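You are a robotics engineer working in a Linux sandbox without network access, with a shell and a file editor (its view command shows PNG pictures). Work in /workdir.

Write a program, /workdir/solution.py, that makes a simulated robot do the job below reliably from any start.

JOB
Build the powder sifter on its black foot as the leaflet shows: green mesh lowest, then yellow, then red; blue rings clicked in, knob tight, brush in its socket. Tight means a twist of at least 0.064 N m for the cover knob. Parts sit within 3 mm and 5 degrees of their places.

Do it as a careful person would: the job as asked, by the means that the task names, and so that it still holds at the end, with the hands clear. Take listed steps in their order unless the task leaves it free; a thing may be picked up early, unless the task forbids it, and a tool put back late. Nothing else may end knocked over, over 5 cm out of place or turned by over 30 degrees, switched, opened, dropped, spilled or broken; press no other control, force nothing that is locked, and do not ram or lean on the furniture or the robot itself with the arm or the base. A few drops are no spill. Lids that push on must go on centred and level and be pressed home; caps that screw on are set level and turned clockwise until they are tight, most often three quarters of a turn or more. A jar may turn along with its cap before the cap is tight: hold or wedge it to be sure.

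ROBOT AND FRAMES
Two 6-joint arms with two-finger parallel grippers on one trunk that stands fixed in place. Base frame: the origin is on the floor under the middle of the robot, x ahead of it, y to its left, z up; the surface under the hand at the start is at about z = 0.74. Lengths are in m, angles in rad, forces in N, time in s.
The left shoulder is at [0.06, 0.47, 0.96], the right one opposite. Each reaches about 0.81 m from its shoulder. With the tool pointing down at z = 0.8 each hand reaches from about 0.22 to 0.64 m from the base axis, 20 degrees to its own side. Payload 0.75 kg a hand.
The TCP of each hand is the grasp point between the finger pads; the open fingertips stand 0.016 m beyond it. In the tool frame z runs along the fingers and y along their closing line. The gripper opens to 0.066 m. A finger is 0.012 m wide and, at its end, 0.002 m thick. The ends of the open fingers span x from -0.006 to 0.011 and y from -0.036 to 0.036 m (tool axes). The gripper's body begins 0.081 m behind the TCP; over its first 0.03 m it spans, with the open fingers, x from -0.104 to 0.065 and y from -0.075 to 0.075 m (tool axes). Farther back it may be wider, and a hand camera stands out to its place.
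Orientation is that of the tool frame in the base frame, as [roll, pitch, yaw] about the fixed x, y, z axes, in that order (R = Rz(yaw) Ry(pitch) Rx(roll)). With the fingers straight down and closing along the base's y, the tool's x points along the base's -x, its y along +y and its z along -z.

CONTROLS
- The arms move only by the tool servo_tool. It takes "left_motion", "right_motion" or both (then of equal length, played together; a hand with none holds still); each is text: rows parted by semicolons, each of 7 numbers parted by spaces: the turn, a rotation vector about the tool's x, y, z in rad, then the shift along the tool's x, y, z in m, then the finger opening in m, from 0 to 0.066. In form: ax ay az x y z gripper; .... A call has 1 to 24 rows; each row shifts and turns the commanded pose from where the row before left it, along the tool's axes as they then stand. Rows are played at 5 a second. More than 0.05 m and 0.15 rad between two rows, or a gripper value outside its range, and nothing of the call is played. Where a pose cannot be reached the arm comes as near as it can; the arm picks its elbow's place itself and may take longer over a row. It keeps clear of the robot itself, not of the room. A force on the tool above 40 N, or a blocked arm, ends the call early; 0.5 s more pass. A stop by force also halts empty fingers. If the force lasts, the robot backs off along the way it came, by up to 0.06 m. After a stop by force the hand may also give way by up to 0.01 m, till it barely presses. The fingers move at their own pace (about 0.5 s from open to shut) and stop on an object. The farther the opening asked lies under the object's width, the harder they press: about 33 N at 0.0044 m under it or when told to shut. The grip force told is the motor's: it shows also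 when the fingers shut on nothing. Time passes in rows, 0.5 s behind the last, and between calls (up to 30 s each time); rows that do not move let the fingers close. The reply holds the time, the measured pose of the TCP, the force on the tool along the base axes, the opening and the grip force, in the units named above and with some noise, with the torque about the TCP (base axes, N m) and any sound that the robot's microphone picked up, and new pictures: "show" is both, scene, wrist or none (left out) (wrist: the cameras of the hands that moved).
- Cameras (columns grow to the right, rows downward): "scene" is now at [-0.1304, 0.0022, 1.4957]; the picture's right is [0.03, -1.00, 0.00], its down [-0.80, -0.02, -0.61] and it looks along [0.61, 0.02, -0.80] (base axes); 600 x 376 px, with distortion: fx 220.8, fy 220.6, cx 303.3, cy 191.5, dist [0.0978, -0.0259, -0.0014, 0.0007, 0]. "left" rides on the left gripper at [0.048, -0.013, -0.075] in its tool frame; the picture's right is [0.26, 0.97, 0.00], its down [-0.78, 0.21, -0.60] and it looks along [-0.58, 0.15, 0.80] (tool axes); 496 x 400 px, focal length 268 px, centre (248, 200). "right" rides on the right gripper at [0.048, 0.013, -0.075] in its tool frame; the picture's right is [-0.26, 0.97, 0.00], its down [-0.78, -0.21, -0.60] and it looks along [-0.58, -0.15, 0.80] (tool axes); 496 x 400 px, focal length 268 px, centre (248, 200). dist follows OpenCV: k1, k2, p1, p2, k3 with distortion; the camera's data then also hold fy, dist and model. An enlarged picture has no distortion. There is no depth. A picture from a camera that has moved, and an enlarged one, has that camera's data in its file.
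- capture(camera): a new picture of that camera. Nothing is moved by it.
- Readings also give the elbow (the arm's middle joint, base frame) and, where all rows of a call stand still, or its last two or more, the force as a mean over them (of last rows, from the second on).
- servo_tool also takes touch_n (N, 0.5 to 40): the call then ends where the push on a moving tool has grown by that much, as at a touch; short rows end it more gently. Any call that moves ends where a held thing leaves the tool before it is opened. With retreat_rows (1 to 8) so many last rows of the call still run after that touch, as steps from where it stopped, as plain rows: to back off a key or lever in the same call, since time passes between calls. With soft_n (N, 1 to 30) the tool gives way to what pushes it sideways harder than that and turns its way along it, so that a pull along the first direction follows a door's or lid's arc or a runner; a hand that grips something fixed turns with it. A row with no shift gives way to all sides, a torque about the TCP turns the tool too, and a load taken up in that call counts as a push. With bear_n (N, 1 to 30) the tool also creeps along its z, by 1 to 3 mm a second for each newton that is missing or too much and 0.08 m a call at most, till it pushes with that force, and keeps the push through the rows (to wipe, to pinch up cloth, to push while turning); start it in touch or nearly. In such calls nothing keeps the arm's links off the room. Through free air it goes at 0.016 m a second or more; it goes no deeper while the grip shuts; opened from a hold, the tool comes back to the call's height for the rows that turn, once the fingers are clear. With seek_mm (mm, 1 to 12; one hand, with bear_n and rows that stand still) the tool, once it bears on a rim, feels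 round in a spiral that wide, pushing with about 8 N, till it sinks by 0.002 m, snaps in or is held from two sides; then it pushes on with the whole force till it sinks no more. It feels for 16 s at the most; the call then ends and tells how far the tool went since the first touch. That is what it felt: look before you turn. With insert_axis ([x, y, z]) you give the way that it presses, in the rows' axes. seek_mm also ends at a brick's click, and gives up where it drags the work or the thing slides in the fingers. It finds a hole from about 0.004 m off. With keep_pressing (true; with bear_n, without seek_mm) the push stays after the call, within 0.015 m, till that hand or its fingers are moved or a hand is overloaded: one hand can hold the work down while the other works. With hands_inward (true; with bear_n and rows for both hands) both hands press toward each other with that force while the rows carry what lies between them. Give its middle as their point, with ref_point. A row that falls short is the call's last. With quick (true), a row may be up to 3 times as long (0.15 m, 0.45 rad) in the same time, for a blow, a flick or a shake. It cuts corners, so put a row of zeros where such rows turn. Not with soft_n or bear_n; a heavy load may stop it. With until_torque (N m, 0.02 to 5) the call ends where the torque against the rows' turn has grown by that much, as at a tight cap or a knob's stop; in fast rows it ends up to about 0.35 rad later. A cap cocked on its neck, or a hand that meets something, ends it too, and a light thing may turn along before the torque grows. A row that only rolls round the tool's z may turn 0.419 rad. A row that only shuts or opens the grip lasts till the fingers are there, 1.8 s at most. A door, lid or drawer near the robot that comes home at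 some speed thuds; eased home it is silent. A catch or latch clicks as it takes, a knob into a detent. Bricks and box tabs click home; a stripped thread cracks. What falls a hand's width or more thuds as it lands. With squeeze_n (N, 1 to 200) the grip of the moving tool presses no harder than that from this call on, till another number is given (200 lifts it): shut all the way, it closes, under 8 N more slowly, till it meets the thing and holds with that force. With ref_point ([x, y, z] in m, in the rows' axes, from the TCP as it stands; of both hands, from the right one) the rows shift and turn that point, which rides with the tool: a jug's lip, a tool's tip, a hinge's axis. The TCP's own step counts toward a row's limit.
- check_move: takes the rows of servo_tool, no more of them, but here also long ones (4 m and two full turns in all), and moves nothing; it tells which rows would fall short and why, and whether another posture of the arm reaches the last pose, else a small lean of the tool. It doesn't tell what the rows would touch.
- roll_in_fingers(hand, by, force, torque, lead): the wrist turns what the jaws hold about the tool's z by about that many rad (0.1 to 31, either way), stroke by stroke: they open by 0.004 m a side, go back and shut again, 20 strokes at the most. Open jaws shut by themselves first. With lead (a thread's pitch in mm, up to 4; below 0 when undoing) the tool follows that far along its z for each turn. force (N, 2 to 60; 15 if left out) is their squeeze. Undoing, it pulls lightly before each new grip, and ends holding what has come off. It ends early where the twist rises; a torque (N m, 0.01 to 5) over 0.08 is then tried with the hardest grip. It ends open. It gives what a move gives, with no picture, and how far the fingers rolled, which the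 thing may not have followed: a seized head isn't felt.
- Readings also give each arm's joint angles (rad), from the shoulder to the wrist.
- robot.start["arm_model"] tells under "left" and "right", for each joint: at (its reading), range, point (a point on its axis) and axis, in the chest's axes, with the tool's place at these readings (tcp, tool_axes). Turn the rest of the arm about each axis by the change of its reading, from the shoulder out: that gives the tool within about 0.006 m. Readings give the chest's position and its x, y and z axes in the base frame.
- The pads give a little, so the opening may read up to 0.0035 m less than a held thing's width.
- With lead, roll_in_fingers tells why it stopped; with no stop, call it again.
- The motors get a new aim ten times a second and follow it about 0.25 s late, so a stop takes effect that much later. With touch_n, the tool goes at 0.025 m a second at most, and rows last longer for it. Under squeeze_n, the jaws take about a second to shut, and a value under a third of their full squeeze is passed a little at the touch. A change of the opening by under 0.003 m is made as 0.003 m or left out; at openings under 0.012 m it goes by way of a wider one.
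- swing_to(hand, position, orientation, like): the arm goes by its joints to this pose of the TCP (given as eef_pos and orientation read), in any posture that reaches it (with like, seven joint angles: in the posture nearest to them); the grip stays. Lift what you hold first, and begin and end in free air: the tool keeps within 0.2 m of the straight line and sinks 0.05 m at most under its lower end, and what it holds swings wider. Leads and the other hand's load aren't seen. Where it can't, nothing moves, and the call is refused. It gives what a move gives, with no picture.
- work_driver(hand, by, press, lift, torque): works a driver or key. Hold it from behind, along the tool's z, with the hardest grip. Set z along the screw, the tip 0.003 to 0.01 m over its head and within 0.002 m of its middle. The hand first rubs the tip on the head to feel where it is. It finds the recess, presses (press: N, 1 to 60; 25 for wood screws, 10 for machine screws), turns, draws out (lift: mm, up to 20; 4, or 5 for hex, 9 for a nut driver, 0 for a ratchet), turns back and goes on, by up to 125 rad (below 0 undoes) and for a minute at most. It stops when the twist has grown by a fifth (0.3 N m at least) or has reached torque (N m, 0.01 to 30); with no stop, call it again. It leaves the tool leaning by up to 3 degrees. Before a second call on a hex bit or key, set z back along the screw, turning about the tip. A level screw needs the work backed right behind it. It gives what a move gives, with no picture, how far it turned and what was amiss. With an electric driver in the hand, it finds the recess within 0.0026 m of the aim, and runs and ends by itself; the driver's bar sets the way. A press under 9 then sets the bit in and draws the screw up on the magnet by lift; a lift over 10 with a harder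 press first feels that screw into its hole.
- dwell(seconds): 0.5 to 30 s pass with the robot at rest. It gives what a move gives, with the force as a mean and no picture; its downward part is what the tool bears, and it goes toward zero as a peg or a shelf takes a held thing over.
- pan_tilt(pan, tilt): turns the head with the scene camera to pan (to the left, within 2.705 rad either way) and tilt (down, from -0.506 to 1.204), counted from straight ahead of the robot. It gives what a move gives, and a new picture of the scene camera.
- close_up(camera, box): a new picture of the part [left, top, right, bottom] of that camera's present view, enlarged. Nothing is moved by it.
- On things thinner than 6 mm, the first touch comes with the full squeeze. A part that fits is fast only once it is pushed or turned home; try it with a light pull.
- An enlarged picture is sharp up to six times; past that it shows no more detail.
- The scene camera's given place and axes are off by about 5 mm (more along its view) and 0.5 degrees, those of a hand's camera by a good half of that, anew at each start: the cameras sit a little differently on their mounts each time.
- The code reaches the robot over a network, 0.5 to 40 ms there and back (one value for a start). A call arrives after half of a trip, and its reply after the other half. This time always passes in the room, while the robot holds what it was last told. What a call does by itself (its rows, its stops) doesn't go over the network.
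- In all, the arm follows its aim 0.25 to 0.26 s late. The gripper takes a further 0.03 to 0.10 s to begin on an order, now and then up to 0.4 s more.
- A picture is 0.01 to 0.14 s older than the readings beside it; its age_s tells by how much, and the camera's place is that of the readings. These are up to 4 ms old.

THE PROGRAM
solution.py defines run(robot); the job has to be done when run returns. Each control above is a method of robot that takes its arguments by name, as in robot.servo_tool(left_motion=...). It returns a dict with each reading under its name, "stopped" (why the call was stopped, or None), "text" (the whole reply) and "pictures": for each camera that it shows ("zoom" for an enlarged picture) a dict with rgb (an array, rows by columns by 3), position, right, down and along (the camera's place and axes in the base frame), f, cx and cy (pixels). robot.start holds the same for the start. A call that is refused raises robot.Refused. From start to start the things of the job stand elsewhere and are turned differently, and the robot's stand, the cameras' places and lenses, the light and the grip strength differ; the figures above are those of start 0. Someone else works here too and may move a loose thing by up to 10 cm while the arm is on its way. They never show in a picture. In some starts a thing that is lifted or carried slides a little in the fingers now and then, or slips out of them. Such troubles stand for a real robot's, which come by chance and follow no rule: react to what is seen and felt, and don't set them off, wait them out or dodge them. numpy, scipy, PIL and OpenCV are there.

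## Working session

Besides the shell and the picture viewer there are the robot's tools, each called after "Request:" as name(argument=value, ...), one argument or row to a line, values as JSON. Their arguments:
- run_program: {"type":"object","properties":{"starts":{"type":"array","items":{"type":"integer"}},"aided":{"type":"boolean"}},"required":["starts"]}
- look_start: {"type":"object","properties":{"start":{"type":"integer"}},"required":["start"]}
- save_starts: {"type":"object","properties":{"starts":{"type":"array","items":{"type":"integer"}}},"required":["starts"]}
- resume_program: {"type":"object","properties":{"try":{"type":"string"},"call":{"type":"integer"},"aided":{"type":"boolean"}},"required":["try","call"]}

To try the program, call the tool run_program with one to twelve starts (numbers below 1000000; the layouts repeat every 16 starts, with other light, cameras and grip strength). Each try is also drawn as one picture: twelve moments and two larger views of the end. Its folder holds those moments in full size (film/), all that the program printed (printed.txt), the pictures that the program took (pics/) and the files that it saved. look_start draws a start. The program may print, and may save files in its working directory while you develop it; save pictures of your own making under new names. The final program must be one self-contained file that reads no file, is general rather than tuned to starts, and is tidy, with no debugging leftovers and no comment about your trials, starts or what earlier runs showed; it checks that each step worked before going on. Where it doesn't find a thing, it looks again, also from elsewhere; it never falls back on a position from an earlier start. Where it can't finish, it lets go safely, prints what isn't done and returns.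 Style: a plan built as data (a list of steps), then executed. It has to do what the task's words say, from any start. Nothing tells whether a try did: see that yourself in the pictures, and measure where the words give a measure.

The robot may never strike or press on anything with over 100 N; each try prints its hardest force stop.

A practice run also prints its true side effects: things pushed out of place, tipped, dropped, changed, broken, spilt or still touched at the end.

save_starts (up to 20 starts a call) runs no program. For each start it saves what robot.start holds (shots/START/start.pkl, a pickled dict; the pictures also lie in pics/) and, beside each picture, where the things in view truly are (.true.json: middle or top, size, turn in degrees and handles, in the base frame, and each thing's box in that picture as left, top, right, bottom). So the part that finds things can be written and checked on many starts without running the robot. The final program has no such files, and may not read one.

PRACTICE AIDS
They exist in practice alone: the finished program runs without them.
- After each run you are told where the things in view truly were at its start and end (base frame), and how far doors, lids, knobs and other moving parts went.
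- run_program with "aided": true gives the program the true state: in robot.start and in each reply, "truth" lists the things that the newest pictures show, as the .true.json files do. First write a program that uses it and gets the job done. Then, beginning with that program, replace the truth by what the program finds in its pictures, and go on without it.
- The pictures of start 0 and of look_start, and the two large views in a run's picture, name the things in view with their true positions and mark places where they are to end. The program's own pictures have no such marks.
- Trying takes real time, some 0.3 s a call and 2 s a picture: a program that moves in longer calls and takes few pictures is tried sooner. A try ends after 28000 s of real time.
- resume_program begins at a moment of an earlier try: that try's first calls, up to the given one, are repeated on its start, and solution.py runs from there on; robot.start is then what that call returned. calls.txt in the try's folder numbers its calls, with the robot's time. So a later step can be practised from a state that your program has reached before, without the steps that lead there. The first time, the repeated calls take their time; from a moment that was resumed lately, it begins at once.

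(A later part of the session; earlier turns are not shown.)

Request:
run_program(
  starts=[1008,1009,1010,1011,1012,1013,1014,1015,1016,1017,1018,1019],
)

```text
start 1008: the program ran to its end; ended at 1300 s after 1100 calls; force stops 0; side effects: none; picture: runs/032_start1008/film.png
truly, at the start (base frame, m): sifter pan middle [0.55, 0.025, 0.77], turned -90.0 degrees; sifter frame middle [0.33, 0.025, 0.77], turned -90.0 degrees; green fine mesh middle [0.292, -0.212, 0.763], turned 30.0 degrees; lump sweeper middle [0.293, -0.086, 0.759], turned 28.0 degrees; sifter frame middle [0.33, 0.153, 0.77], turned -90.0 degrees; yellow medium mesh middle [0.373, -0.529, 0.763], turned -6.0 degrees; lump sweeper middle [0.451, 0.353, 0.753], turned 150.0 degrees; sifter frame middle [0.33, 0.281, 0.77], turned -90.0 degrees; red coarse mesh middle [0.307, -0.358, 0.763], turned 102.0 degrees; lump sweeper middle [0.44, -0.273, 0.759], turned 133.0 degrees; sifter cover middle [0.55, 0.153, 0.769], turned -90.0 degrees; sieve brush middle [0.55, 0.281, 0.811], turned -90.0 degrees; blue clamp ring middle [0.55, -0.245, 0.762], turned -90.0 degrees; blue clamp ring middle [0.55, -0.373, 0.762], turned -90.0 degrees; blue clamp ring middle [0.586, -0.519, 0.762], turned -49.0 degrees; cover knob middle [0.468, -0.418, 0.761], turned -178.0 degrees
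truly, at the end (base frame, m): sifter pan middle [0.49, -0.111, 0.784], turned -63.0 degrees; sifter frame middle [0.489, -0.111, 0.814], turned -106.0 degrees; sifter frame middle [0.488, -0.11, 0.856], turned -141.0 degrees; sifter frame middle [0.489, -0.109, 0.898], turned -169.0 degrees; sifter cover middle [0.49, -0.109, 0.938], turned 158.0 degrees; sieve brush middle [0.407, -0.109, 0.825], turned -8.0 degrees; blue clamp ring middle [0.489, -0.109, 0.918], turned -111.0 degrees; blue clamp ring middle [0.489, -0.111, 0.834], turned -45.0 degrees; blue clamp ring middle [0.488, -0.11, 0.876], turned -10.0 degrees; cover knob middle [0.49, -0.109, 0.953], turned 136.0 degrees
The sifter is built.

start 1009: the program ran to its end; ended at 1169 s after 1296 calls; force stops 0; side effects: none; picture: runs/032_start1009/film.png
truly, at the start (base frame, m): sifter pan middle [0.6, 0.125, 0.77], turned -90.0 degrees; sifter frame middle [0.363, 0.079, 0.77], turned 94.0 degrees; green fine mesh middle [0.336, -0.057, 0.763], turned 53.0 degrees; lump sweeper middle [0.491, 0.168, 0.759], turned -102.0 degrees; sifter frame middle [0.333, 0.249, 0.77], turned 8.0 degrees; yellow medium mesh middle [0.436, -0.424, 0.763], turned 29.0 degrees; lump sweeper middle [0.494, 0.409, 0.759], turned -117.0 degrees; sifter frame middle [0.38, 0.381, 0.77], turned -90.0 degrees; red coarse mesh middle [0.345, -0.251, 0.763], turned 87.0 degrees; lump sweeper middle [0.318, -0.362, 0.759], turned 119.0 degrees; sifter cover middle [0.545, 0.29, 0.769], turned -98.0 degrees; sieve brush middle [0.6, 0.381, 0.811], turned -90.0 degrees; blue clamp ring middle [0.6, -0.145, 0.762], turned -90.0 degrees; blue clamp ring middle [0.6, -0.273, 0.762], turned -90.0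 degrees; blue clamp ring middle [0.609, -0.436, 0.762], turned -109.0 degrees; cover knob middle [0.488, -0.112, 0.761], turned -92.0 degrees
truly, at the end (base frame, m): sifter pan middle [0.539, -0.009, 0.784], turned -134.0 degrees; sifter frame middle [0.538, -0.01, 0.814], turned 112.0 degrees; sifter frame middle [0.539, -0.009, 0.856], turned 107.0 degrees; sifter frame middle [0.539, -0.01, 0.898], turned -77.0 degrees; sifter cover middle [0.54, -0.01, 0.938], turned 89.0 degrees; sieve brush middle [0.456, -0.009, 0.825], turned -13.0 degrees; blue clamp ring middle [0.539, -0.01, 0.918], turned -114.0 degrees; blue clamp ring middle [0.539, -0.009, 0.876], turned -1.0 degrees; blue clamp ring middle [0.538, -0.01, 0.834], turned -44.0 degrees; cover knob middle [0.54, -0.01, 0.953], turned 93.0 degrees
The sifter is built.

start 1010: the program ran to its end; ended at 1279 s after 1374 calls; force stops 0; side effects: none; picture: runs/032_start1010/film.png
truly, at the start (base frame, m): sifter pan middle [0.6, 0.125, 0.77], turned -90.0 degrees; sifter frame middle [0.334, 0.093, 0.77], turned 35.0 degrees; green fine mesh middle [0.341, -0.091, 0.763], turned -58.0 degrees; lump sweeper middle [0.665, 0.438, 0.757], turned -151.0 degrees; sifter frame middle [0.38, 0.253, 0.77], turned -90.0 degrees; yellow medium mesh middle [0.369, -0.45, 0.763], turned 85.0 degrees; lump sweeper middle [0.483, 0.441, 0.759], turned 110.0 degrees; sifter frame middle [0.346, 0.448, 0.766], turned -98.0 degrees; red coarse mesh middle [0.348, -0.234, 0.763], turned 136.0 degrees; lump sweeper middle [0.489, -0.184, 0.759], turned 81.0 degrees; sifter cover middle [0.495, 0.269, 0.769], turned 179.0 degrees; sieve brush middle [0.6, 0.381, 0.811], turned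 -90.0 degrees; blue clamp ring middle [0.6, -0.145, 0.762], turned -90.0 degrees; blue clamp ring middle [0.6, -0.273, 0.762], turned -90.0 degrees; blue clamp ring middle [0.591, -0.416, 0.762], turned 163.0 degrees; cover knob middle [0.474, -0.375, 0.761], turned 31.0 degrees
truly, at the end (base frame, m): sifter pan middle [0.539, -0.01, 0.784], turned -121.0 degrees; sifter frame middle [0.538, -0.01, 0.814], turned 57.0 degrees; sifter frame middle [0.538, -0.009, 0.856], turned -18.0 degrees; sifter frame middle [0.539, -0.008, 0.898], turned 76.0 degrees; sifter cover middle [0.539, -0.009, 0.938], turned -5.0 degrees; sieve brush middle [0.456, -0.01, 0.825], turned -11.0 degrees; blue clamp ring middle [0.538, -0.009, 0.876], turned -103.0 degrees; blue clamp ring middle [0.538, -0.01, 0.834], turned -8.0 degrees; blue clamp ring middle [0.539, -0.008, 0.918], turned -100.0 degrees; cover knob middle [0.539, -0.009, 0.953], turned -109.0 degrees
The sifter is built.

start 1011: the program ran to its end; ended at 1201 s after 1005 calls; force stops 0; side effects: none; picture: runs/032_start1011/film.png
truly, at the start (base frame, m): sifter pan middle [0.6, 0.125, 0.77], turned -90.0 degrees; sifter frame middle [0.336, 0.126, 0.77], turned -84.0 degrees; green fine mesh middle [0.333, -0.143, 0.763], turned -137.0 degrees; lump sweeper middle [0.488, 0.401, 0.759], turned 56.0 degrees; sifter frame middle [0.38, 0.253, 0.77], turned -90.0 degrees; yellow medium mesh middle [0.344, -0.431, 0.763], turned 148.0 degrees; lump sweeper middle [0.459, 0.107, 0.759], turned -1.0 degrees; sifter frame middle [0.38, 0.381, 0.77], turned -90.0 degrees; red coarse mesh middle [0.356, -0.292, 0.763], turned -62.0 degrees; lump sweeper middle [0.373, 0.003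, 0.759], turned 106.0 degrees; sifter cover middle [0.572, 0.259, 0.769], turned -157.0 degrees; sieve brush middle [0.6, 0.381, 0.811], turned -90.0 degrees; blue clamp ring middle [0.6, -0.145, 0.762], turned -90.0 degrees; blue clamp ring middle [0.6, -0.273, 0.762], turned -90.0 degrees; blue clamp ring middle [0.59, -0.442, 0.762], turned -106.0 degrees; cover knob middle [0.463, -0.453, 0.761], turned 14.0 degrees
truly, at the end (base frame, m): sifter pan middle [0.539, -0.01, 0.784], turned -124.0 degrees; sifter frame middle [0.539, -0.009, 0.814], turned -68.0 degrees; sifter frame middle [0.539, -0.01, 0.856], turned -7.0 degrees; sifter frame middle [0.54, -0.009, 0.898], turned -36.0 degrees; sifter cover middle [0.54, -0.01, 0.938], turned 54.0 degrees; sieve brush middle [0.456, -0.009, 0.825], turned -11.0 degrees; blue clamp ring middle [0.54, -0.009, 0.918], turned -72.0 degrees; blue clamp ring middle [0.539, -0.01, 0.876], turned -7.0 degrees; blue clamp ring middle [0.539, -0.009, 0.834], turned -162.0 degrees; cover knob middle [0.54, -0.01, 0.953], turned 69.0 degrees
The sifter is built.

start 1012: the program ran to its end; ended at 1184 s after 1188 calls; force stops 0; side effects: none; picture: runs/032_start1012/film.png
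truly, at the start (base frame, m): sifter pan middle [0.6, 0.125, 0.77], turned -90.0 degrees; sifter frame middle [0.344, 0.062, 0.77], turned 121.0 degrees; green fine mesh middle [0.34, -0.083, 0.763], turned -26.0 degrees; lump sweeper middle [0.48, 0.119, 0.759], turned -114.0 degrees; sifter frame middle [0.38, 0.253, 0.77], turned -90.0 degrees; yellow medium mesh middle [0.478, -0.445, 0.763], turned -1.0 degrees; lump sweeper middle [0.488, 0.293, 0.759], turned -88.0 degrees; sifter frame middle [0.487, 0.437, 0.77], turned -151.0 degrees; red coarse mesh middle [0.45, -0.322, 0.763], turned 91.0 degrees; lump sweeper middle [0.311, -0.346, 0.757], turned -88.0 degrees; sifter cover middle [0.627, 0.276, 0.769], turned 8.0 degrees; sieve brush middle [0.6, 0.381, 0.811], turned -90.0 degrees; blue clamp ring middle [0.6, -0.145, 0.762], turned -90.0 degrees; blue clamp ring middle [0.6, -0.273, 0.762], turned -90.0 degrees; blue clamp ring middle [0.62, -0.462, 0.76], turned 34.0 degrees; cover knob middle [0.358, -0.418, 0.761], turned 20.0 degrees
truly, at the end (base frame, m): sifter pan middle [0.539, -0.01, 0.784], turned -125.0 degrees; sifter frame middle [0.539, -0.009, 0.814], turned 144.0 degrees; sifter frame middle [0.539, -0.009, 0.856], turned -13.0 degrees; sifter frame middle [0.539, -0.009, 0.898], turned -105.0 degrees; sifter cover middle [0.539, -0.009, 0.938], turned -153.0 degrees; sieve brush middle [0.456, -0.009, 0.825], turned -11.0 degrees; blue clamp ring middle [0.539, -0.009, 0.918], turned -79.0 degrees; blue clamp ring middle [0.539, -0.009, 0.876], turned 10.0 degrees; blue clamp ring middle [0.539, -0.009, 0.834], turned 141.0 degrees; cover knob middle [0.539, -0.009, 0.953], turned -3.0 degrees
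The sifter is built.

start 1013: the program ran to its end; ended at 1334 s after 1212 calls; force stops 0; side effects: none; picture: runs/032_start1013/film.png
truly, at the start (base frame, m): sifter pan middle [0.6, 0.025, 0.77], turned -90.0 degrees; sifter frame middle [0.38, 0.025, 0.77], turned -90.0 degrees; green fine mesh middle [0.38, -0.245, 0.763], turned -90.0 degrees; lump sweeper middle [0.488, 0.173, 0.759], turned -93.0 degrees; sifter frame middle [0.338, 0.19, 0.77], turned -38.0 degrees; yellow medium mesh middle [0.416, -0.542, 0.763], turned 176.0 degrees; lump sweeper middle [0.502, 0.339, 0.76], turned -128.0 degrees; sifter frame middle [0.339, 0.351, 0.766], turned -64.0 degrees; red coarse mesh middle [0.349, -0.388, 0.763], turned 9.0 degrees; lump sweeper middle [0.355, -0.136, 0.759], turned -72.0 degrees; sifter cover middle [0.609, 0.18, 0.769], turned 13.0 degrees; sieve brush middle [0.6, 0.281, 0.811], turned -90.0 degrees; blue clamp ring middle [0.6, -0.245, 0.762], turned -90.0 degrees; blue clamp ring middle [0.6, -0.373, 0.762], turned -90.0 degrees; blue clamp ring middle [0.663, -0.564, 0.757], turned 40.0 degrees; cover knob middle [0.464, -0.396, 0.761], turned -46.0 degrees
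truly, at the end (base frame, m): sifter pan middle [0.539, -0.11, 0.784], turned -57.0 degrees; sifter frame middle [0.54, -0.109, 0.814], turned -104.0 degrees; sifter frame middle [0.539, -0.109, 0.856], turned -100.0 degrees; sifter frame middle [0.54, -0.11, 0.898], turned 132.0 degrees; sifter cover middle [0.54, -0.11, 0.938], turned 171.0 degrees; sieve brush middle [0.456, -0.11, 0.826], turned -26.0 degrees; blue clamp ring middle [0.54, -0.109, 0.834], turned -85.0 degrees; blue clamp ring middle [0.539, -0.109, 0.876], turned -91.0 degrees; blue clamp ring middle [0.54, -0.11, 0.918], turned 30.0 degrees; cover knob middle [0.54, -0.11, 0.953], turned -136.0 degrees
The sifter is built.

start 1014: the program ran to its end; ended at 1245 s after 1180 calls; force stops 0; side effects: none; picture: runs/032_start1014/film.png
truly, at the start (base frame, m): sifter pan middle [0.55, 0.125, 0.77], turned -90.0 degrees; sifter frame middle [0.303, 0.089, 0.77], turned 139.0 degrees; green fine mesh middle [0.278, -0.106, 0.763], turned -12.0 degrees; lump sweeper middle [0.44, 0.182, 0.759], turned -90.0 degrees; sifter frame middle [0.33, 0.253, 0.77], turned -90.0 degrees; yellow medium mesh middle [0.372, -0.438, 0.763], turned 10.0 degrees; lump sweeper middle [0.467, 0.415, 0.759], turned -177.0 degrees; sifter frame middle [0.339, 0.41, 0.77], turned 127.0 degrees; red coarse mesh middle [0.316, -0.252, 0.763], turned 91.0 degrees; lump sweeper middle [0.392, -0.134, 0.759], turned -32.0 degrees; sifter cover middle [0.558, 0.292, 0.769], turned 8.0 degrees; sieve brush middle [0.55, 0.381, 0.811], turned -90.0 degrees; blue clamp ring middle [0.55, -0.145, 0.762], turned -90.0 degrees; blue clamp ring middle [0.55, -0.273, 0.762], turned -90.0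 degrees; blue clamp ring middle [0.526, -0.466, 0.76], turned 6.0 degrees; cover knob middle [0.431, -0.316, 0.761], turned 48.0 degrees
truly, at the end (base frame, m): sifter pan middle [0.489, -0.011, 0.784], turned -140.0 degrees; sifter frame middle [0.488, -0.01, 0.856], turned 95.0 degrees; sifter frame middle [0.489, -0.01, 0.814], turned -55.0 degrees; sifter frame middle [0.489, -0.01, 0.898], turned 113.0 degrees; sifter cover middle [0.49, -0.01, 0.938], turned 173.0 degrees; sieve brush middle [0.406, -0.009, 0.825], turned 5.0 degrees; blue clamp ring middle [0.488, -0.01, 0.876], turned -132.0 degrees; blue clamp ring middle [0.489, -0.01, 0.834], turned -94.0 degrees; blue clamp ring middle [0.489, -0.01, 0.918], turned 60.0 degrees; cover knob middle [0.49, -0.01, 0.953], turned -114.0 degrees
The sifter is built.

start 1015: the program ran to its end; ended at 1408 s after 1398 calls; force stops 0; side effects: none; picture: runs/032_start1015/film.png
truly, at the start (base frame, m): sifter pan middle [0.523, 0.144, 0.77], turned -164.0 degrees; sifter frame middle [0.361, 0.086, 0.77], turned 87.0 degrees; green fine mesh middle [0.38, -0.145, 0.763], turned -90.0 degrees; lump sweeper middle [0.516, 0.41, 0.759], turned 89.0 degrees; sifter frame middle [0.332, 0.236, 0.77], turned -7.0 degrees; yellow medium mesh middle [0.388, -0.454, 0.763], turned 71.0 degrees; lump sweeper middle [0.626, 0.442, 0.759], turned -93.0 degrees; sifter frame middle [0.367, 0.428, 0.77], turned -113.0 degrees; red coarse mesh middle [0.33, -0.277, 0.763], turned 26.0 degrees; lump sweeper middle [0.39, -0.022, 0.759], turned -86.0 degrees; sifter cover middle [0.627, 0.287, 0.769], turned 83.0 degrees; sieve brush middle [0.6, 0.381, 0.811], turned -90.0 degrees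; blue clamp ring middle [0.6, -0.145, 0.762], turned -90.0 degrees; blue clamp ring middle [0.6, -0.273, 0.762], turned -90.0 degrees; blue clamp ring middle [0.644, -0.464, 0.757], turned -33.0 degrees; cover knob middle [0.512, -0.363, 0.761], turned 26.0 degrees
truly, at the end (base frame, m): sifter pan middle [0.54, -0.011, 0.784], turned -118.0 degrees; sifter frame middle [0.539, -0.011, 0.856], turned 7.0 degrees; sifter frame middle [0.54, -0.01, 0.814], turned 55.0 degrees; sifter frame middle [0.539, -0.01, 0.898], turned -101.0 degrees; sifter cover middle [0.54, -0.009, 0.938], turned -79.0 degrees; sieve brush middle [0.382, -0.171, 0.761], turned -21.0 degrees; blue clamp ring middle [0.539, -0.011, 0.876], turned -106.0 degrees; blue clamp ring middle [0.54, -0.01, 0.834], turned -81.0 degrees; blue clamp ring middle [0.539, -0.01, 0.918], turned -11.0 degrees; cover knob middle [0.54, -0.009, 0.953], turned 161.0 degrees
Stopped, as out of reach. Not done: brush.

start 1016: the program ran to its end; ended at 1366 s after 1246 calls; force stops 0; side effects: none; picture: runs/032_start1016/film.png
truly, at the start (base frame, m): sifter pan middle [0.65, 0.125, 0.77], turned -90.0 degrees; sifter frame middle [0.407, 0.057, 0.77], turned -27.0 degrees; green fine mesh middle [0.403, -0.126, 0.763], turned 139.0 degrees; lump sweeper middle [0.53, 0.146, 0.759], turned -48.0 degrees; sifter frame middle [0.411, 0.213, 0.77], turned -173.0 degrees; yellow medium mesh middle [0.451, -0.403, 0.763], turned 0.0 degrees; lump sweeper middle [0.532, 0.306, 0.759], turned 26.0 degrees; sifter frame middle [0.515, 0.451, 0.768], turned 13.0 degrees; red coarse mesh middle [0.391, -0.268, 0.763], turned 168.0 degrees; lump sweeper middle [0.532,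 -0.182, 0.759], turned 38.0 degrees; sifter cover middle [0.65, 0.253, 0.769], turned -90.0 degrees; sieve brush middle [0.65, 0.381, 0.811], turned -90.0 degrees; blue clamp ring middle [0.65, -0.145, 0.762], turned -90.0 degrees; blue clamp ring middle [0.65, -0.273, 0.762], turned -90.0 degrees; blue clamp ring middle [0.669, -0.434, 0.762], turned -66.0 degrees; cover knob middle [0.564, -0.326, 0.761], turned 56.0 degrees
truly, at the end (base frame, m): sifter pan middle [0.589, -0.011, 0.784], turned -135.0 degrees; sifter frame middle [0.589, -0.01, 0.814], turned -30.0 degrees; sifter frame middle [0.589, -0.01, 0.856], turned -67.0 degrees; sifter frame middle [0.59, -0.009, 0.898], turned -119.0 degrees; sifter cover middle [0.59, -0.009, 0.938], turned -117.0 degrees; sieve brush middle [0.506, -0.009, 0.825], turned -37.0 degrees; blue clamp ring middle [0.59, -0.009, 0.918], turned -36.0 degrees; blue clamp ring middle [0.589, -0.01, 0.876], turned -119.0 degrees; blue clamp ring middle [0.589, -0.01, 0.834], turned 20.0 degrees; cover knob middle [0.59, -0.009, 0.953], turned 130.0 degrees
The sifter is built.

start 1017: the program ran to its end; ended at 1285 s after 1648 calls; force stops 0; side effects: none; picture: runs/032_start1017/film.png
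truly, at the start (base frame, m): sifter pan middle [0.6, 0.075, 0.77], turned -90.0 degrees; sifter frame middle [0.354, 0.009, 0.77], turned 170.0 degrees; green fine mesh middle [0.38, -0.195, 0.763], turned -90.0 degrees; lump sweeper middle [0.476, 0.136, 0.759], turned 5.0 degrees; sifter frame middle [0.38, 0.203, 0.77], turned -90.0 degrees; yellow medium mesh middle [0.368, -0.501, 0.763], turned 24.0 degrees; lump sweeper middle [0.517, 0.31, 0.759], turned 33.0 degrees; sifter frame middle [0.38, 0.331, 0.77], turned -90.0 degrees; red coarse mesh middle [0.37, -0.343, 0.763], turned 19.0 degrees; lump sweeper middle [0.476, -0.483, 0.759], turned 171.0 degrees; sifter cover middle [0.6, 0.203, 0.769], turned -90.0 degrees; sieve brush middle [0.6, 0.331, 0.811], turned -90.0 degrees; blue clamp ring middle [0.6, -0.195, 0.762], turned -90.0 degrees; blue clamp ring middle [0.6, -0.323, 0.762], turned -90.0 degrees; blue clamp ring middle [0.615, -0.512, 0.761], turned 175.0 degrees; cover knob middle [0.381, -0.11, 0.761], turned -121.0 degrees
truly, at the end (base frame, m): sifter pan middle [0.539, -0.061, 0.784], turned -138.0 degrees; sifter frame middle [0.538, -0.06, 0.814], turned -163.0 degrees; sifter frame middle [0.539, -0.06, 0.898], turned -83.0 degrees; sifter frame middle [0.538, -0.06, 0.856], turned -127.0 degrees; sifter cover middle [0.538, -0.06, 0.938], turned 114.0 degrees; sieve brush middle [0.456, -0.059, 0.825], turned -13.0 degrees; blue clamp ring middle [0.538, -0.06, 0.876], turned -127.0 degrees; blue clamp ring middle [0.538, -0.06, 0.834], turned -11.0 degrees; blue clamp ring middle [0.539, -0.06, 0.918], turned -169.0 degrees; cover knob middle [0.538, -0.06, 0.953], turned 9.0 degrees
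The sifter is built.

start 1018: the program ran to its end; ended at 1170 s after 1258 calls; force stops 0; side effects: none; picture: runs/032_start1018/film.png
truly, at the start (base frame, m): sifter pan middle [0.504, 0.293, 0.77], turned 178.0 degrees; sifter frame middle [0.331, 0.054, 0.77], turned -2.0 degrees; green fine mesh middle [0.368, -0.085, 0.763], turned -70.0 degrees; lump sweeper middle [0.436, 0.153, 0.759], turned -104.0 degrees; sifter frame middle [0.363, 0.284, 0.77], turned 135.0 degrees; yellow medium mesh middle [0.379, -0.418, 0.761], turned 129.0 degrees; lump sweeper middle [0.521, 0.436, 0.759], turned 138.0 degrees; sifter frame middle [0.337, 0.487, 0.766], turned 69.0 degrees; red coarse mesh middle [0.346, -0.211, 0.763], turned 86.0 degrees; lump sweeper middle [0.481, -0.127, 0.759], turned -153.0 degrees; sifter cover middle [0.647, 0.337, 0.769], turned 12.0 degrees; sieve brush middle [0.6, 0.431, 0.811], turned -90.0 degrees; blue clamp ring middle [0.6, -0.095, 0.762], turned -90.0 degrees; blue clamp ring middle [0.6, -0.223, 0.762], turned -90.0 degrees; blue clamp ring middle [0.597, -0.389, 0.762], turned 79.0 degrees; cover knob middle [0.44, -0.239, 0.761], turned 52.0 degrees
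truly, at the end (base frame, m): sifter pan middle [0.539, 0.041, 0.784], turned -82.0 degrees; sifter frame middle [0.539, 0.041, 0.856], turned 44.0 degrees; sifter frame middle [0.54, 0.042, 0.814], turned -145.0 degrees; sifter frame middle [0.54, 0.04, 0.898], turned 78.0 degrees; sifter cover middle [0.541, 0.039, 0.938], turned -170.0 degrees; sieve brush middle [0.455, 0.04, 0.825], turned -11.0 degrees; blue clamp ring middle [0.54, 0.04, 0.918], turned -144.0 degrees; blue clamp ring middle [0.539, 0.041, 0.876], turned -145.0 degrees; blue clamp ring middle [0.54, 0.042, 0.834], turned 29.0 degrees; cover knob middle [0.541, 0.039, 0.953], turned -118.0 degrees
The sifter is built.

start 1019: the program ran to its end; ended at 1331 s after 1877 calls; force stops 0; side effects: none; picture: runs/032_start1019/film.png
truly, at the start (base frame, m): sifter pan middle [0.364, -0.103, 0.77], turned -71.0 degrees; sifter frame middle [0.38, 0.025, 0.77], turned -90.0 degrees; green fine mesh middle [0.38, -0.245, 0.763], turned -90.0 degrees; lump sweeper middle [0.478, -0.238, 0.759], turned 82.0 degrees; sifter frame middle [0.38, 0.153, 0.77], turned -90.0 degrees; yellow medium mesh middle [0.467, -0.541, 0.763], turned 2.0 degrees; lump sweeper middle [0.497, 0.343, 0.759], turned 114.0 degrees; sifter frame middle [0.347, 0.348, 0.766], turned 40.0 degrees; red coarse mesh middle [0.38, -0.373, 0.763], turned -90.0 degrees; lump sweeper middle [0.342, -0.531, 0.759], turned -106.0 degrees; sifter cover middle [0.509, 0.069, 0.769], turned -67.0 degrees; sieve brush middle [0.6, 0.281, 0.811], turned -90.0 degrees; blue clamp ring middle [0.6, -0.245, 0.762], turned -90.0 degrees; blue clamp ring middle [0.6, -0.373, 0.762], turned -90.0 degrees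; blue clamp ring middle [0.668, -0.531, 0.758], turned 167.0 degrees; cover knob middle [0.434, -0.456, 0.761], turned -26.0 degrees
truly, at the end (base frame, m): sifter pan middle [0.539, -0.11, 0.784], turned -2.0 degrees; sifter frame middle [0.539, -0.108, 0.814], turned -92.0 degrees; sifter frame middle [0.539, -0.108, 0.856], turned -146.0 degrees; sifter frame middle [0.54, -0.109, 0.898], turned -143.0 degrees; sifter cover middle [0.539, -0.11, 0.938], turned 136.0 degrees; sieve brush middle [0.455, -0.11, 0.825], turned -37.0 degrees; blue clamp ring middle [0.539, -0.108, 0.876], turned -99.0 degrees; blue clamp ring middle [0.539, -0.108, 0.834], turned -55.0 degrees; blue clamp ring middle [0.54, -0.109, 0.918], turned 143.0 degrees; cover knob middle [0.539, -0.11, 0.953], turned -45.0 degrees
The sifter is built.
```

View /workdir/runs/032_start1015/film.png

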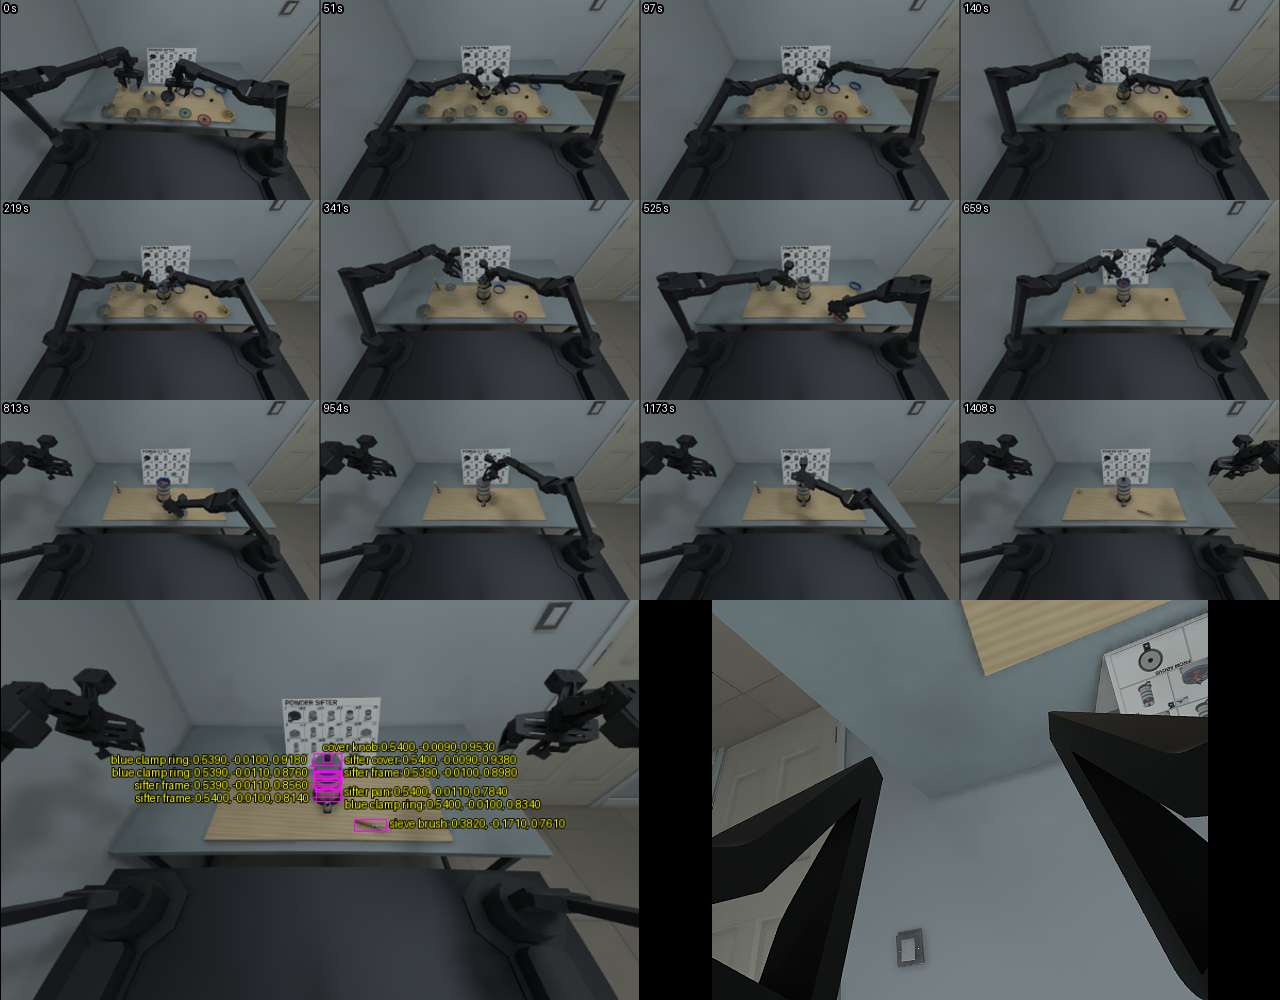

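```bash
cd /workdir/runs/032_start1015; cat printed.txt | tail -5; ls pics | wc -l; ls pics | tail -5; awk '{print $1,$2,$4}' calls.txt | tail -330 | awk '{k=$3; if(k==p){c++} else {if(p!="")printf "%s:%s:%s x%d; ", f,t,p,c; p=k; c=1; f=$1; t=$2}} END{print f,t,p,c}' | cut -c1-6000
```

```text
Stopped, as out of reach. Not done: brush.
1328
986_zoom.png
990_right.json
990_right.png
993_right.json
993_right.png
1069:1122.3:servo_tool x2; 1071:1123.3:capture x1; 1072:1126.6:servo_tool x6; 1078:1133.6:capture x1; 1079:1136.8:servo_tool x6; 1085:1144.0:capture x1; 1086:1147.2:servo_tool x6; 1092:1154.0:capture x1; 1093:1157.3:servo_tool x6; 1099:1164.1:capture x1; 1100:1167.3:servo_tool x6; 1106:1174.3:capture x1; 1107:1177.6:servo_tool x6; 1113:1184.6:capture x1; 1114:1187.9:servo_tool x6; 1120:1194.9:capture x1; 1121:1198.2:servo_tool x6; 1127:1205.3:capture x1; 1128:1208.5:servo_tool x6; 1134:1215.5:capture x1; 1135:1218.7:servo_tool x7; 1142:1226.9:capture x1; 1143:1230.4:servo_tool x7; 1150:1238.5:capture x1; 1151:1239.5:servo_tool x2; 1153:1242.4:swing_to x3; 1156:1246.4:close_up x3; 1159:1248.9:swing_to x2; 1161:1251.8:servo_tool x1; 1162:1251.8:close_up x3; 1165:1254.9:swing_to x1; 1166:1256.2:servo_tool x1; 1167:1256.2:close_up x1; 1168:1257.3:swing_to x1; 1169:1260.4:servo_tool x1; 1170:1260.4:close_up x2; 1172:1263.7:servo_tool x1; 1173:1263.7:close_up x2; 1175:1264.9:servo_tool x1; 1176:1264.9:capture x2; 1178:1266.0:servo_tool x3; 1181:1271.5:swing_to x3; 1184:1276.9:close_up x3; 1187:1278.5:swing_to x2; 1189:1279.6:capture x2; 1191:1279.8:close_up x1; 1192:1281.1:swing_to x2; 1194:1282.2:close_up x3; 1197:1283.7:swing_to x2; 1199:1284.8:capture x2; 1201:1285.0:close_up x1; 1202:1288.5:servo_tool x1; 1203:1288.5:capture x4; 1207:1288.9:close_up x2; 1209:1292.4:servo_tool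 x1; 1210:1292.4:capture x4; 1214:1292.9:close_up x2; 1216:1296.3:servo_tool x1; 1217:1296.3:capture x4; 1221:1296.7:close_up x2; 1223:1300.2:servo_tool x1; 1224:1300.2:capture x4; 1228:1300.7:close_up x2; 1230:1304.0:servo_tool x1; 1231:1304.1:capture x4; 1235:1304.4:close_up x2; 1237:1308.0:servo_tool x1; 1238:1308.0:capture x4; 1242:1308.4:close_up x2; 1244:1311.7:servo_tool x1; 1245:1311.7:capture x4; 1249:1312.2:close_up x2; 1251:1313.5:swing_to x2; 1253:1315.0:close_up x3; 1256:1316.5:swing_to x2; 1258:1317.6:capture x2; 1260:1317.8:close_up x1; 1261:1321.2:servo_tool x1; 1262:1321.2:capture x4; 1266:1321.7:close_up x2; 1268:1325.2:servo_tool x1; 1269:1325.2:capture x4; 1273:1325.6:close_up x2; 1275:1326.9:swing_to x2; 1277:1327.9:close_up x3; 1280:1329.2:swing_to x2; 1282:1330.2:capture x2; 1284:1330.4:close_up x1; 1285:1331.6:swing_to x2; 1287:1332.7:close_up x3; 1290:1334.1:swing_to x2; 1292:1335.1:capture x2; 1294:1335.3:close_up x1; 1295:1338.7:servo_tool x1; 1296:1338.7:capture x5; 1301:1339.2:close_up x2; 1303:1342.7:servo_tool x1; 1304:1342.7:capture x4; 1308:1343.2:close_up x2; 1310:1346.7:servo_tool x1; 1311:1346.7:capture x4; 1315:1347.2:close_up x2; 1317:1350.5:servo_tool x1; 1318:1350.5:capture x4; 1322:1351.1:close_up x2; 1324:1354.4:servo_tool x1; 1325:1354.4:capture x4; 1329:1354.8:close_up x2; 1331:1358.3:servo_tool x1; 1332:1358.4:capture x4; 1336:1358.8:close_up x2; 1338:1362.5:servo_tool x1; 1339:1362.5:capture x4; 1343:1362.9:close_up x2; 1345:1366.4:servo_tool x1; 1346:1366.4:capture x4; 1350:1366.8:close_up x2; 1352:1370.2:servo_tool x1; 1353:1370.2:capture x4; 1357:1370.6:close_up x2; 1359:1374.0:servo_tool x1; 1360:1375.1:swing_to x2; 1362:1375.9:close_up x3; 1365:1377.4:swing_to x2; 1367:1378.4:capture x2; 1369:1378.6:close_up x1; 1370:1381.8:servo_tool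 x1; 1371:1381.8:capture x4; 1375:1382.2:close_up x2; 1377:1385.7:servo_tool x1; 1378:1385.8:capture x4; 1382:1386.2:close_up x2; 1384:1390.0:servo_tool x1; 1385:1390.0:capture x4; 1389:1390.3:close_up x2; 1391:1393.4:swing_to x2; 1393:1398.9:servo_tool x4; 1397 1405.8 swing_to 2
```

```bash
cd /workdir/runs/032_start1015; ls pics | grep png | sort -n | awk -F_ '$1>=1160' | tr '\n' ' ' | cut -c1-2600; echo; cat pics/1201_zoom.json | head -c 900; sed -n 140,300p /workdir/dev/src/g_place.py
```

```text
1166_right.png 1173_right.png 1180_right.png 1187_right.png 1194_right.png 1202_right.png 1211_right.png 1217_zoom.png 1218_zoom.png 1219_zoom.png 1223_zoom.png 1224_zoom.png 1225_zoom.png 1228_zoom.png 1231_zoom.png 1232_zoom.png 1234_zoom.png 1235_zoom.png 1237_left.png 1238_left.png 1245_zoom.png 1246_zoom.png 1247_zoom.png 1250_left.png 1251_left.png 1252_zoom.png 1255_zoom.png 1256_zoom.png 1257_zoom.png 1260_left.png 1261_left.png 1262_zoom.png 1264_left.png 1265_left.png 1266_left.png 1267_left.png 1268_zoom.png 1269_zoom.png 1271_left.png 1272_left.png 1273_left.png 1274_left.png 1275_zoom.png 1276_zoom.png 1278_left.png 1279_left.png 1280_left.png 1281_left.png 1282_zoom.png 1283_zoom.png 1285_left.png 1286_left.png 1287_left.png 1288_left.png 1289_zoom.png 1290_zoom.png 1293_left.png 1294_left.png 1295_left.png 1296_left.png 1297_zoom.png 1298_zoom.png 1300_left.png 1301_left.png 1302_left.png 1303_left.png 1304_zoom.png 1305_zoom.png 1307_left.png 1308_left.png 1309_left.png 1310_left.png 1311_zoom.png 1312_zoom.png 1315_zoom.png 1316_zoom.png 1317_zoom.png 1320_left.png 1321_left.png 1322_zoom.png 1324_left.png 1325_left.png 1326_left.png 1327_left.png 1328_zoom.png 1329_zoom.png 1331_left.png 1332_left.png 1333_left.png 1334_left.png 1335_zoom.png 1336_zoom.png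 1339_zoom.png 1340_zoom.png 1341_zoom.png 1344_left.png 1345_left.png 1346_zoom.png 1349_zoom.png 1350_zoom.png 1351_zoom.png 1354_left.png 1355_left.png 1356_zoom.png 1358_left.png 1359_left.png 1360_left.png 1361_left.png 1362_left.png 1363_zoom.png 1364_zoom.png 1366_left.png 1367_left.png 1368_left.png 1369_left.png 1370_zoom.png 1371_zoom.png 1373_left.png 1374_left.png 1375_left.png 1376_left.png 1377_zoom.png 1378_zoom.png 1380_left.png 1381_left.png 1382_left.png 1383_left.png 1384_zoom.png 1385_zoom.png 1387_left.png 1388_left.png 1389_left.png 1390_left.png 1391_zoom.png 1392_zoom.png 1394_left.png 1395_left.png 1396_left.png 1397_left.png 1398_zoom.png 1399_zoom.png 1401_left.png 1402_left.png 1403_left.png 1404_left.png 1405_zoom.png 1406_zoom.png 1408_left.png 1409_left.png 1410_left.png 1411_left.png 1412_zoom.png 1413_zoom.png 1415_left.png 1416_left.png 1417_left.png 1418_left.png 1419_zoom.png 1420_zoom.png 1425_zoom.png 1426_zoom.png 1427_zoom.png 1430_left.png 1431_left.png 1432_zoom.png 1434_left.png 1435_left.png 1436_left.png 1437_left.png 1438_zoom.png 1439_zoom.png 1441_left.png 1442_left.png 1443_left.png 1444_left.png 1445_zoom.png 1446_zoom.png 1448_left.png 1449_left.png 1450_left.png 1451_left.png 1452_zoom.png 1453_zoom.png 


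    def see_twofold(self, reach, tilt):
        """Finds the part and the marks with the holding hand's camera, and crosses its sight with the watcher's."""
        own, base = self.own, self.base
        view = own.look(reach, *self.marks, self.held)
        score = self.hold.measure(view, own.anchor * self.arm.pose)
        view.blinds.append((self.hold.thing.shape, self.held.pose))
        for mark in self.marks:
            view = own.tie(view, mark, max(reach, 0.012 * mark.shape.small), tilt, self.stack)
        if base not in self.marks:
            found = fit(base.shape, base.pose, view, np.array([1, 1, 0.2]) * MM, 0.1 * DEG, as_hiders(self.stack, base))
            base.pose = base.pose.shifted((found.pose.p - base.pose.p) * [1, 1, 0] * (0.6 if found.score > 0.4 else 0))
        near, far = self.held.pose, self.aside(0.008, 2 * DEG)
        if max(score, far.score) < 0.42:
            raise Setback('the %s is not seen well' % self.step.name)
        if far.score > 0.42:
            sights = near.p - np.array([own.place, self.watcher.place])
            log('   twofold', (far.pose.p - near.p) * 1e3, (far.pose.axis - near.axis)[:2] / DEG)  #DBG
            if self.hold.shape.slender:
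                axis = near.axis + crossing(sights * [1, 1, 0]) @ (far.pose.axis - near.axis)
                own.anchor = own.anchor.turned(swing_between(near.axis, unit(axis)), base.middle)
            own.anchor = own.anchor.shifted(crossing(sights) @ (far.pose.p - self.held.pose.p))
        return self.held.pose

    def shift(self, by):
        """The aim shifted by a vector of the room."""
        return self.arm.aim.shifted(by @ self.own.anchor.R)

    def line_up(self, lead):
        """Brings the part level just over its first touch, and off the middle by the lead alone."""
        step = self.step
        for attempt in range(10):
            miss = self.see() + lead + UP * (step.depth + (4 if attempt else 10) * MM)
            level = self.seen.tilt < step.slant * (1 + 0.05 * attempt)
            if attempt and level and norm(miss[:2]) < step.play * (1 + 0.1 * attempt) and self.height > step.depth:
                return
            gain = 1.0 if attempt < 2 else 0.7
            aim = self.shift(gain * miss + UP * step.shape.radius * max(np.sin(self.seen.tilt) - 0.1, 0))
            righting = swing_between(self.seen.axis, UP) @ self.own.anchor.R
            steady = attempt > 1 and self.seen.tilt < 0.6 * step.slant
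            self.arm.come_down_to(aim.turned(righting * (0 if steady else gain), (aim * self.hold.offset).p))
        raise Setback('the %s would not line up' % step.name)

    def sink(self, lead):
        """Lowers the part by steps while it follows.  Returns None if it gets well in, else the way off its catch."""
        step, due, entered, ways = self.step, self.height, False, [self.seat.p - self.seen.p + lead]
        for _ in range(5):
            down = min(self.height - step.left, 10 * MM)
            due -= down
            self.arm.glide(self.shift(0.5 * ways[-1] * [1, 1, 0] - down * UP), step=0.003)
            ways.append(self.see())
            rim = self.height + step.shape.radius * max(self.seen.tilt - 0.45 * DEG, 0)
            entered |= rim < step.depth - max(0.25 * step.depth, 1.6 * MM)
            if self.height < step.left + 1.5 * MM or self.height > due + 3.5 * MM or self.seen.tilt > 2.5 * step.slant:
                break
        return None if entered else (ways[1] + 0.01 * self.seen.axis) * [1, 1, 0]

    def ease_on(self):
        """Edges a knob that has caught on its stud to the middle; lifted, it might take the cover along."""
        for _ in range(10):
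            if self.height < self.step.left + 2.2 * MM:
                return True
            self.arm.glide(self.shift(unit((self.seat.p - self.seen.p) * [1, 1, 0]) * 1.3 * MM - 0.2 * MM * UP))
            self.see()
        return False

    def lower(self):
        """Lowers the part till little is left of its way, and begins anew if it catches at its first touch."""
        step, lead = self.step, np.zeros(3)
        for _ in range(4):
            self.line_up(lead)
            way = self.sink(lead)
            if way is None or (step.screws and self.ease_on()):
                return
            lead = np.clip(lead + 0.6 * way, -2 * MM, 2 * MM)
            self.arm.rise(UP * max(step.depth + 0.012 - self.height, 0.005))
        raise Setback('the %s catches on the %s' % (step.name, self.base.shape.name))


class Screwing:
    """Turns the knob home.  A leaning wrist can't roll it, so the whole hand goes round it, stroke by stroke."""
    LIGHT, FIRM = 6, 14     # N, pushes that keep the cover from turning along: on the way down, and at the end
    SQUEEZE = 25            # N
    TIGHT = 0.085           # N m over the twist of the running knob
    CLEAR = 0.056           # opening of the fingers as they come and go

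    def __init__(self, arm, knob, step, tools):
        self.arm, self.seat, self.tools = arm, step.seat, tools
        self.knob, self.height = knob, step.left    # its pose by the arm's readings, and its height over its seat
        self.home = None                            # where it would be if the stack stood true
        self.trail = None                           # the aim in the tool's frame, at the stroke's beginning
        self.poses = [knob * tool for tool in tools]
        joints = np.array([arm.model.joints(pose) for pose in self.poses])
        self.leads = np.tanh(np.gradient(joints, axis=0) / 0.008) * 0.62 * Arm.FRICTION

    @property
    def drift(self):
        return (self.knob.p - self.home) * [1, 1, 0]

    def aims(self, sense):
        """The aims for the stroke, forward or back, which lead each joint by its friction."""
        joints = [self.arm.solve(pose) for pose in self.poses]
        return [self.arm.model.forward(q - self.arm.sag(q) + sense * lead) for q, lead in zip(joints, self.leads)]

    def see(self, reach=0.008, heights=()):
        """Finds the cover, and the knob on its axis near the last height or one of these."""
        guess = self.knob.raised(-self.seat - self.height)
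        view = self.arm.rig.look(self.arm.side, around(guess, COVER.radius + reach, 0, 0.05))
        cover = find(COVER, guess, view, reach, 2 * DEG + 2 * reach, [(KNOB, self.knob)])
        guesses = [cover.pose.raised(self.seat + height) for height in (self.height, *heights)]
        for leeway in np.array([(0.5, 0.5, 2), (2.5, 2.5, 2)]) * MM:
            knob = max((fit(KNOB, guess, view, leeway, 0.1 * DEG) for guess in guesses), key=lambda one: one.score)
            if knob.score > 0.33:
                break
        log('   knob on cover', (cover.pose.into(knob.pose.p) - [0, 0, self.seat]) * 1e3, 'scores %.2f %.2f' % (cover.score, knob.score))  #DBG
        if min(cover.score, knob.score) < 0.3:
            raise Setback('the knob is not seen on the cover')
        self.knob = Pose.standing(knob.pose.p, cover.pose.axis)
        self.height = cover.pose.into(knob.pose.p)[2] - self.seat

    def go(self, aims):
        if self.arm.follow(aims):
            raise Setback('the %s arm was stopped at the knob' % self.arm.side)

    def go_back(self):
        """Returns to the stroke's beginning.  The true aim creeps with each call; how the hand trails it doesn't."""
        arm = self.arm
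        self.go(self.aims(-1)[::-1])
        self.trail = self.trail or arm.pose.inverse() * arm.aim
        log('   creep', ((arm.pose * self.trail).p - arm.aim.p) * 1e3)  #DBG
        arm.aim = arm.aim.towards(arm.pose * self.trail, 0.6)

    def pinch(self):
        self.arm.grip(0.0, 1, squeeze_n=self.SQUEEZE)
        if abs(self.arm.width - KNOB.thickness) > 5 * MM:
            raise Setback('the knob is not between the fingers')

    def release(self, opening=KNOB.opening):
        self.arm.grip(opening, 1, squeeze_n=200)

    def approach(self, offset):
        """Comes down to the knob, which stands off by that much, and sets the stroke about its true place."""
        middle = len(self.tools) // 2
        self.release(self.CLEAR)
        for reach in (0.03, 0.008):
            self.see(reach, (0, 3 * MM))
        self.poses = [self.knob.raised(0.01) * tool for tool in self.tools]
        self.arm.glide(self.aims(-1)[middle], step=0.012)
        self.go(self.aims(-1)[middle::-1])
        for _ in range(3):
            if self.rehearse() < 1.5 * MM:
                break
        self.home = self.knob.p - offset
        self.poses = [pose.shifted(-offset) for pose in self.poses]

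    def rehearse(self):
        """Goes through a stroke with open fingers, and corrects its poses by what is seen; returns the worst miss."""
        aims, stations = self.aims(1), range(1, len(self.tools))
        reached, knobs = [], []
        for index in stations:
            self.go([aims[index]])cat: pics/1201_zoom.json: No such file or directory
```

```bash
cd /workdir/runs/032_start1015/pics; cat > /tmp/mos.py <<'EOF'
import sys, cv2, numpy as np, glob
ids=sys.argv[2:]; tiles=[]
for i in ids:
    f=glob.glob(f'{i}_*.png')[0]; im=cv2.imread(f); s=min(400/im.shape[1],325/im.shape[0]); im=cv2.resize(im,None,fx=s,fy=s,interpolation=cv2.INTER_AREA)
    im=np.clip(im.astype(float)*1.5,0,255).astype(np.uint8)
    t=np.zeros((325,400,3),np.uint8); t[:im.shape[0],:im.shape[1]]=im; cv2.putText(t,f,(4,14),0,0.5,(0,255,255),1); tiles.append(t)
while len(tiles)%4: tiles.append(tiles[0]*0)
cv2.imwrite(sys.argv[1],np.vstack([np.hstack(tiles[i:i+4]) for i in range(0,len(tiles),4)]))
EOF
python /tmp/mos.py /tmp/m.png 1237 1250 1252 1260 1262 1264 1268 1269 1271 1275 1278 1282 1300 1304 1307 1311; cat 1262_zoom.json; echo; cat 1264_left.json
```

```text
{"position": [0.5457, -0.2427, 0.9592], "right": [-0.9325, -0.3152, 0.1765], "down": [0.1048, 0.2315, 0.9671], "along": [-0.3457, 0.9204, -0.1829], "f": 501.4, "cx": 230.3, "cy": 247.4, "age_s": 0.109}
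{"position": [0.3344, 0.0735, 1.1389], "right": [-0.019, 0.9754, -0.2198], "down": [0.2595, 0.2171, 0.941], "along": [0.9655, -0.0392, -0.2572], "f": 268.1, "cx": 248.0, "cy": 200.0, "age_s": 0.125}
```

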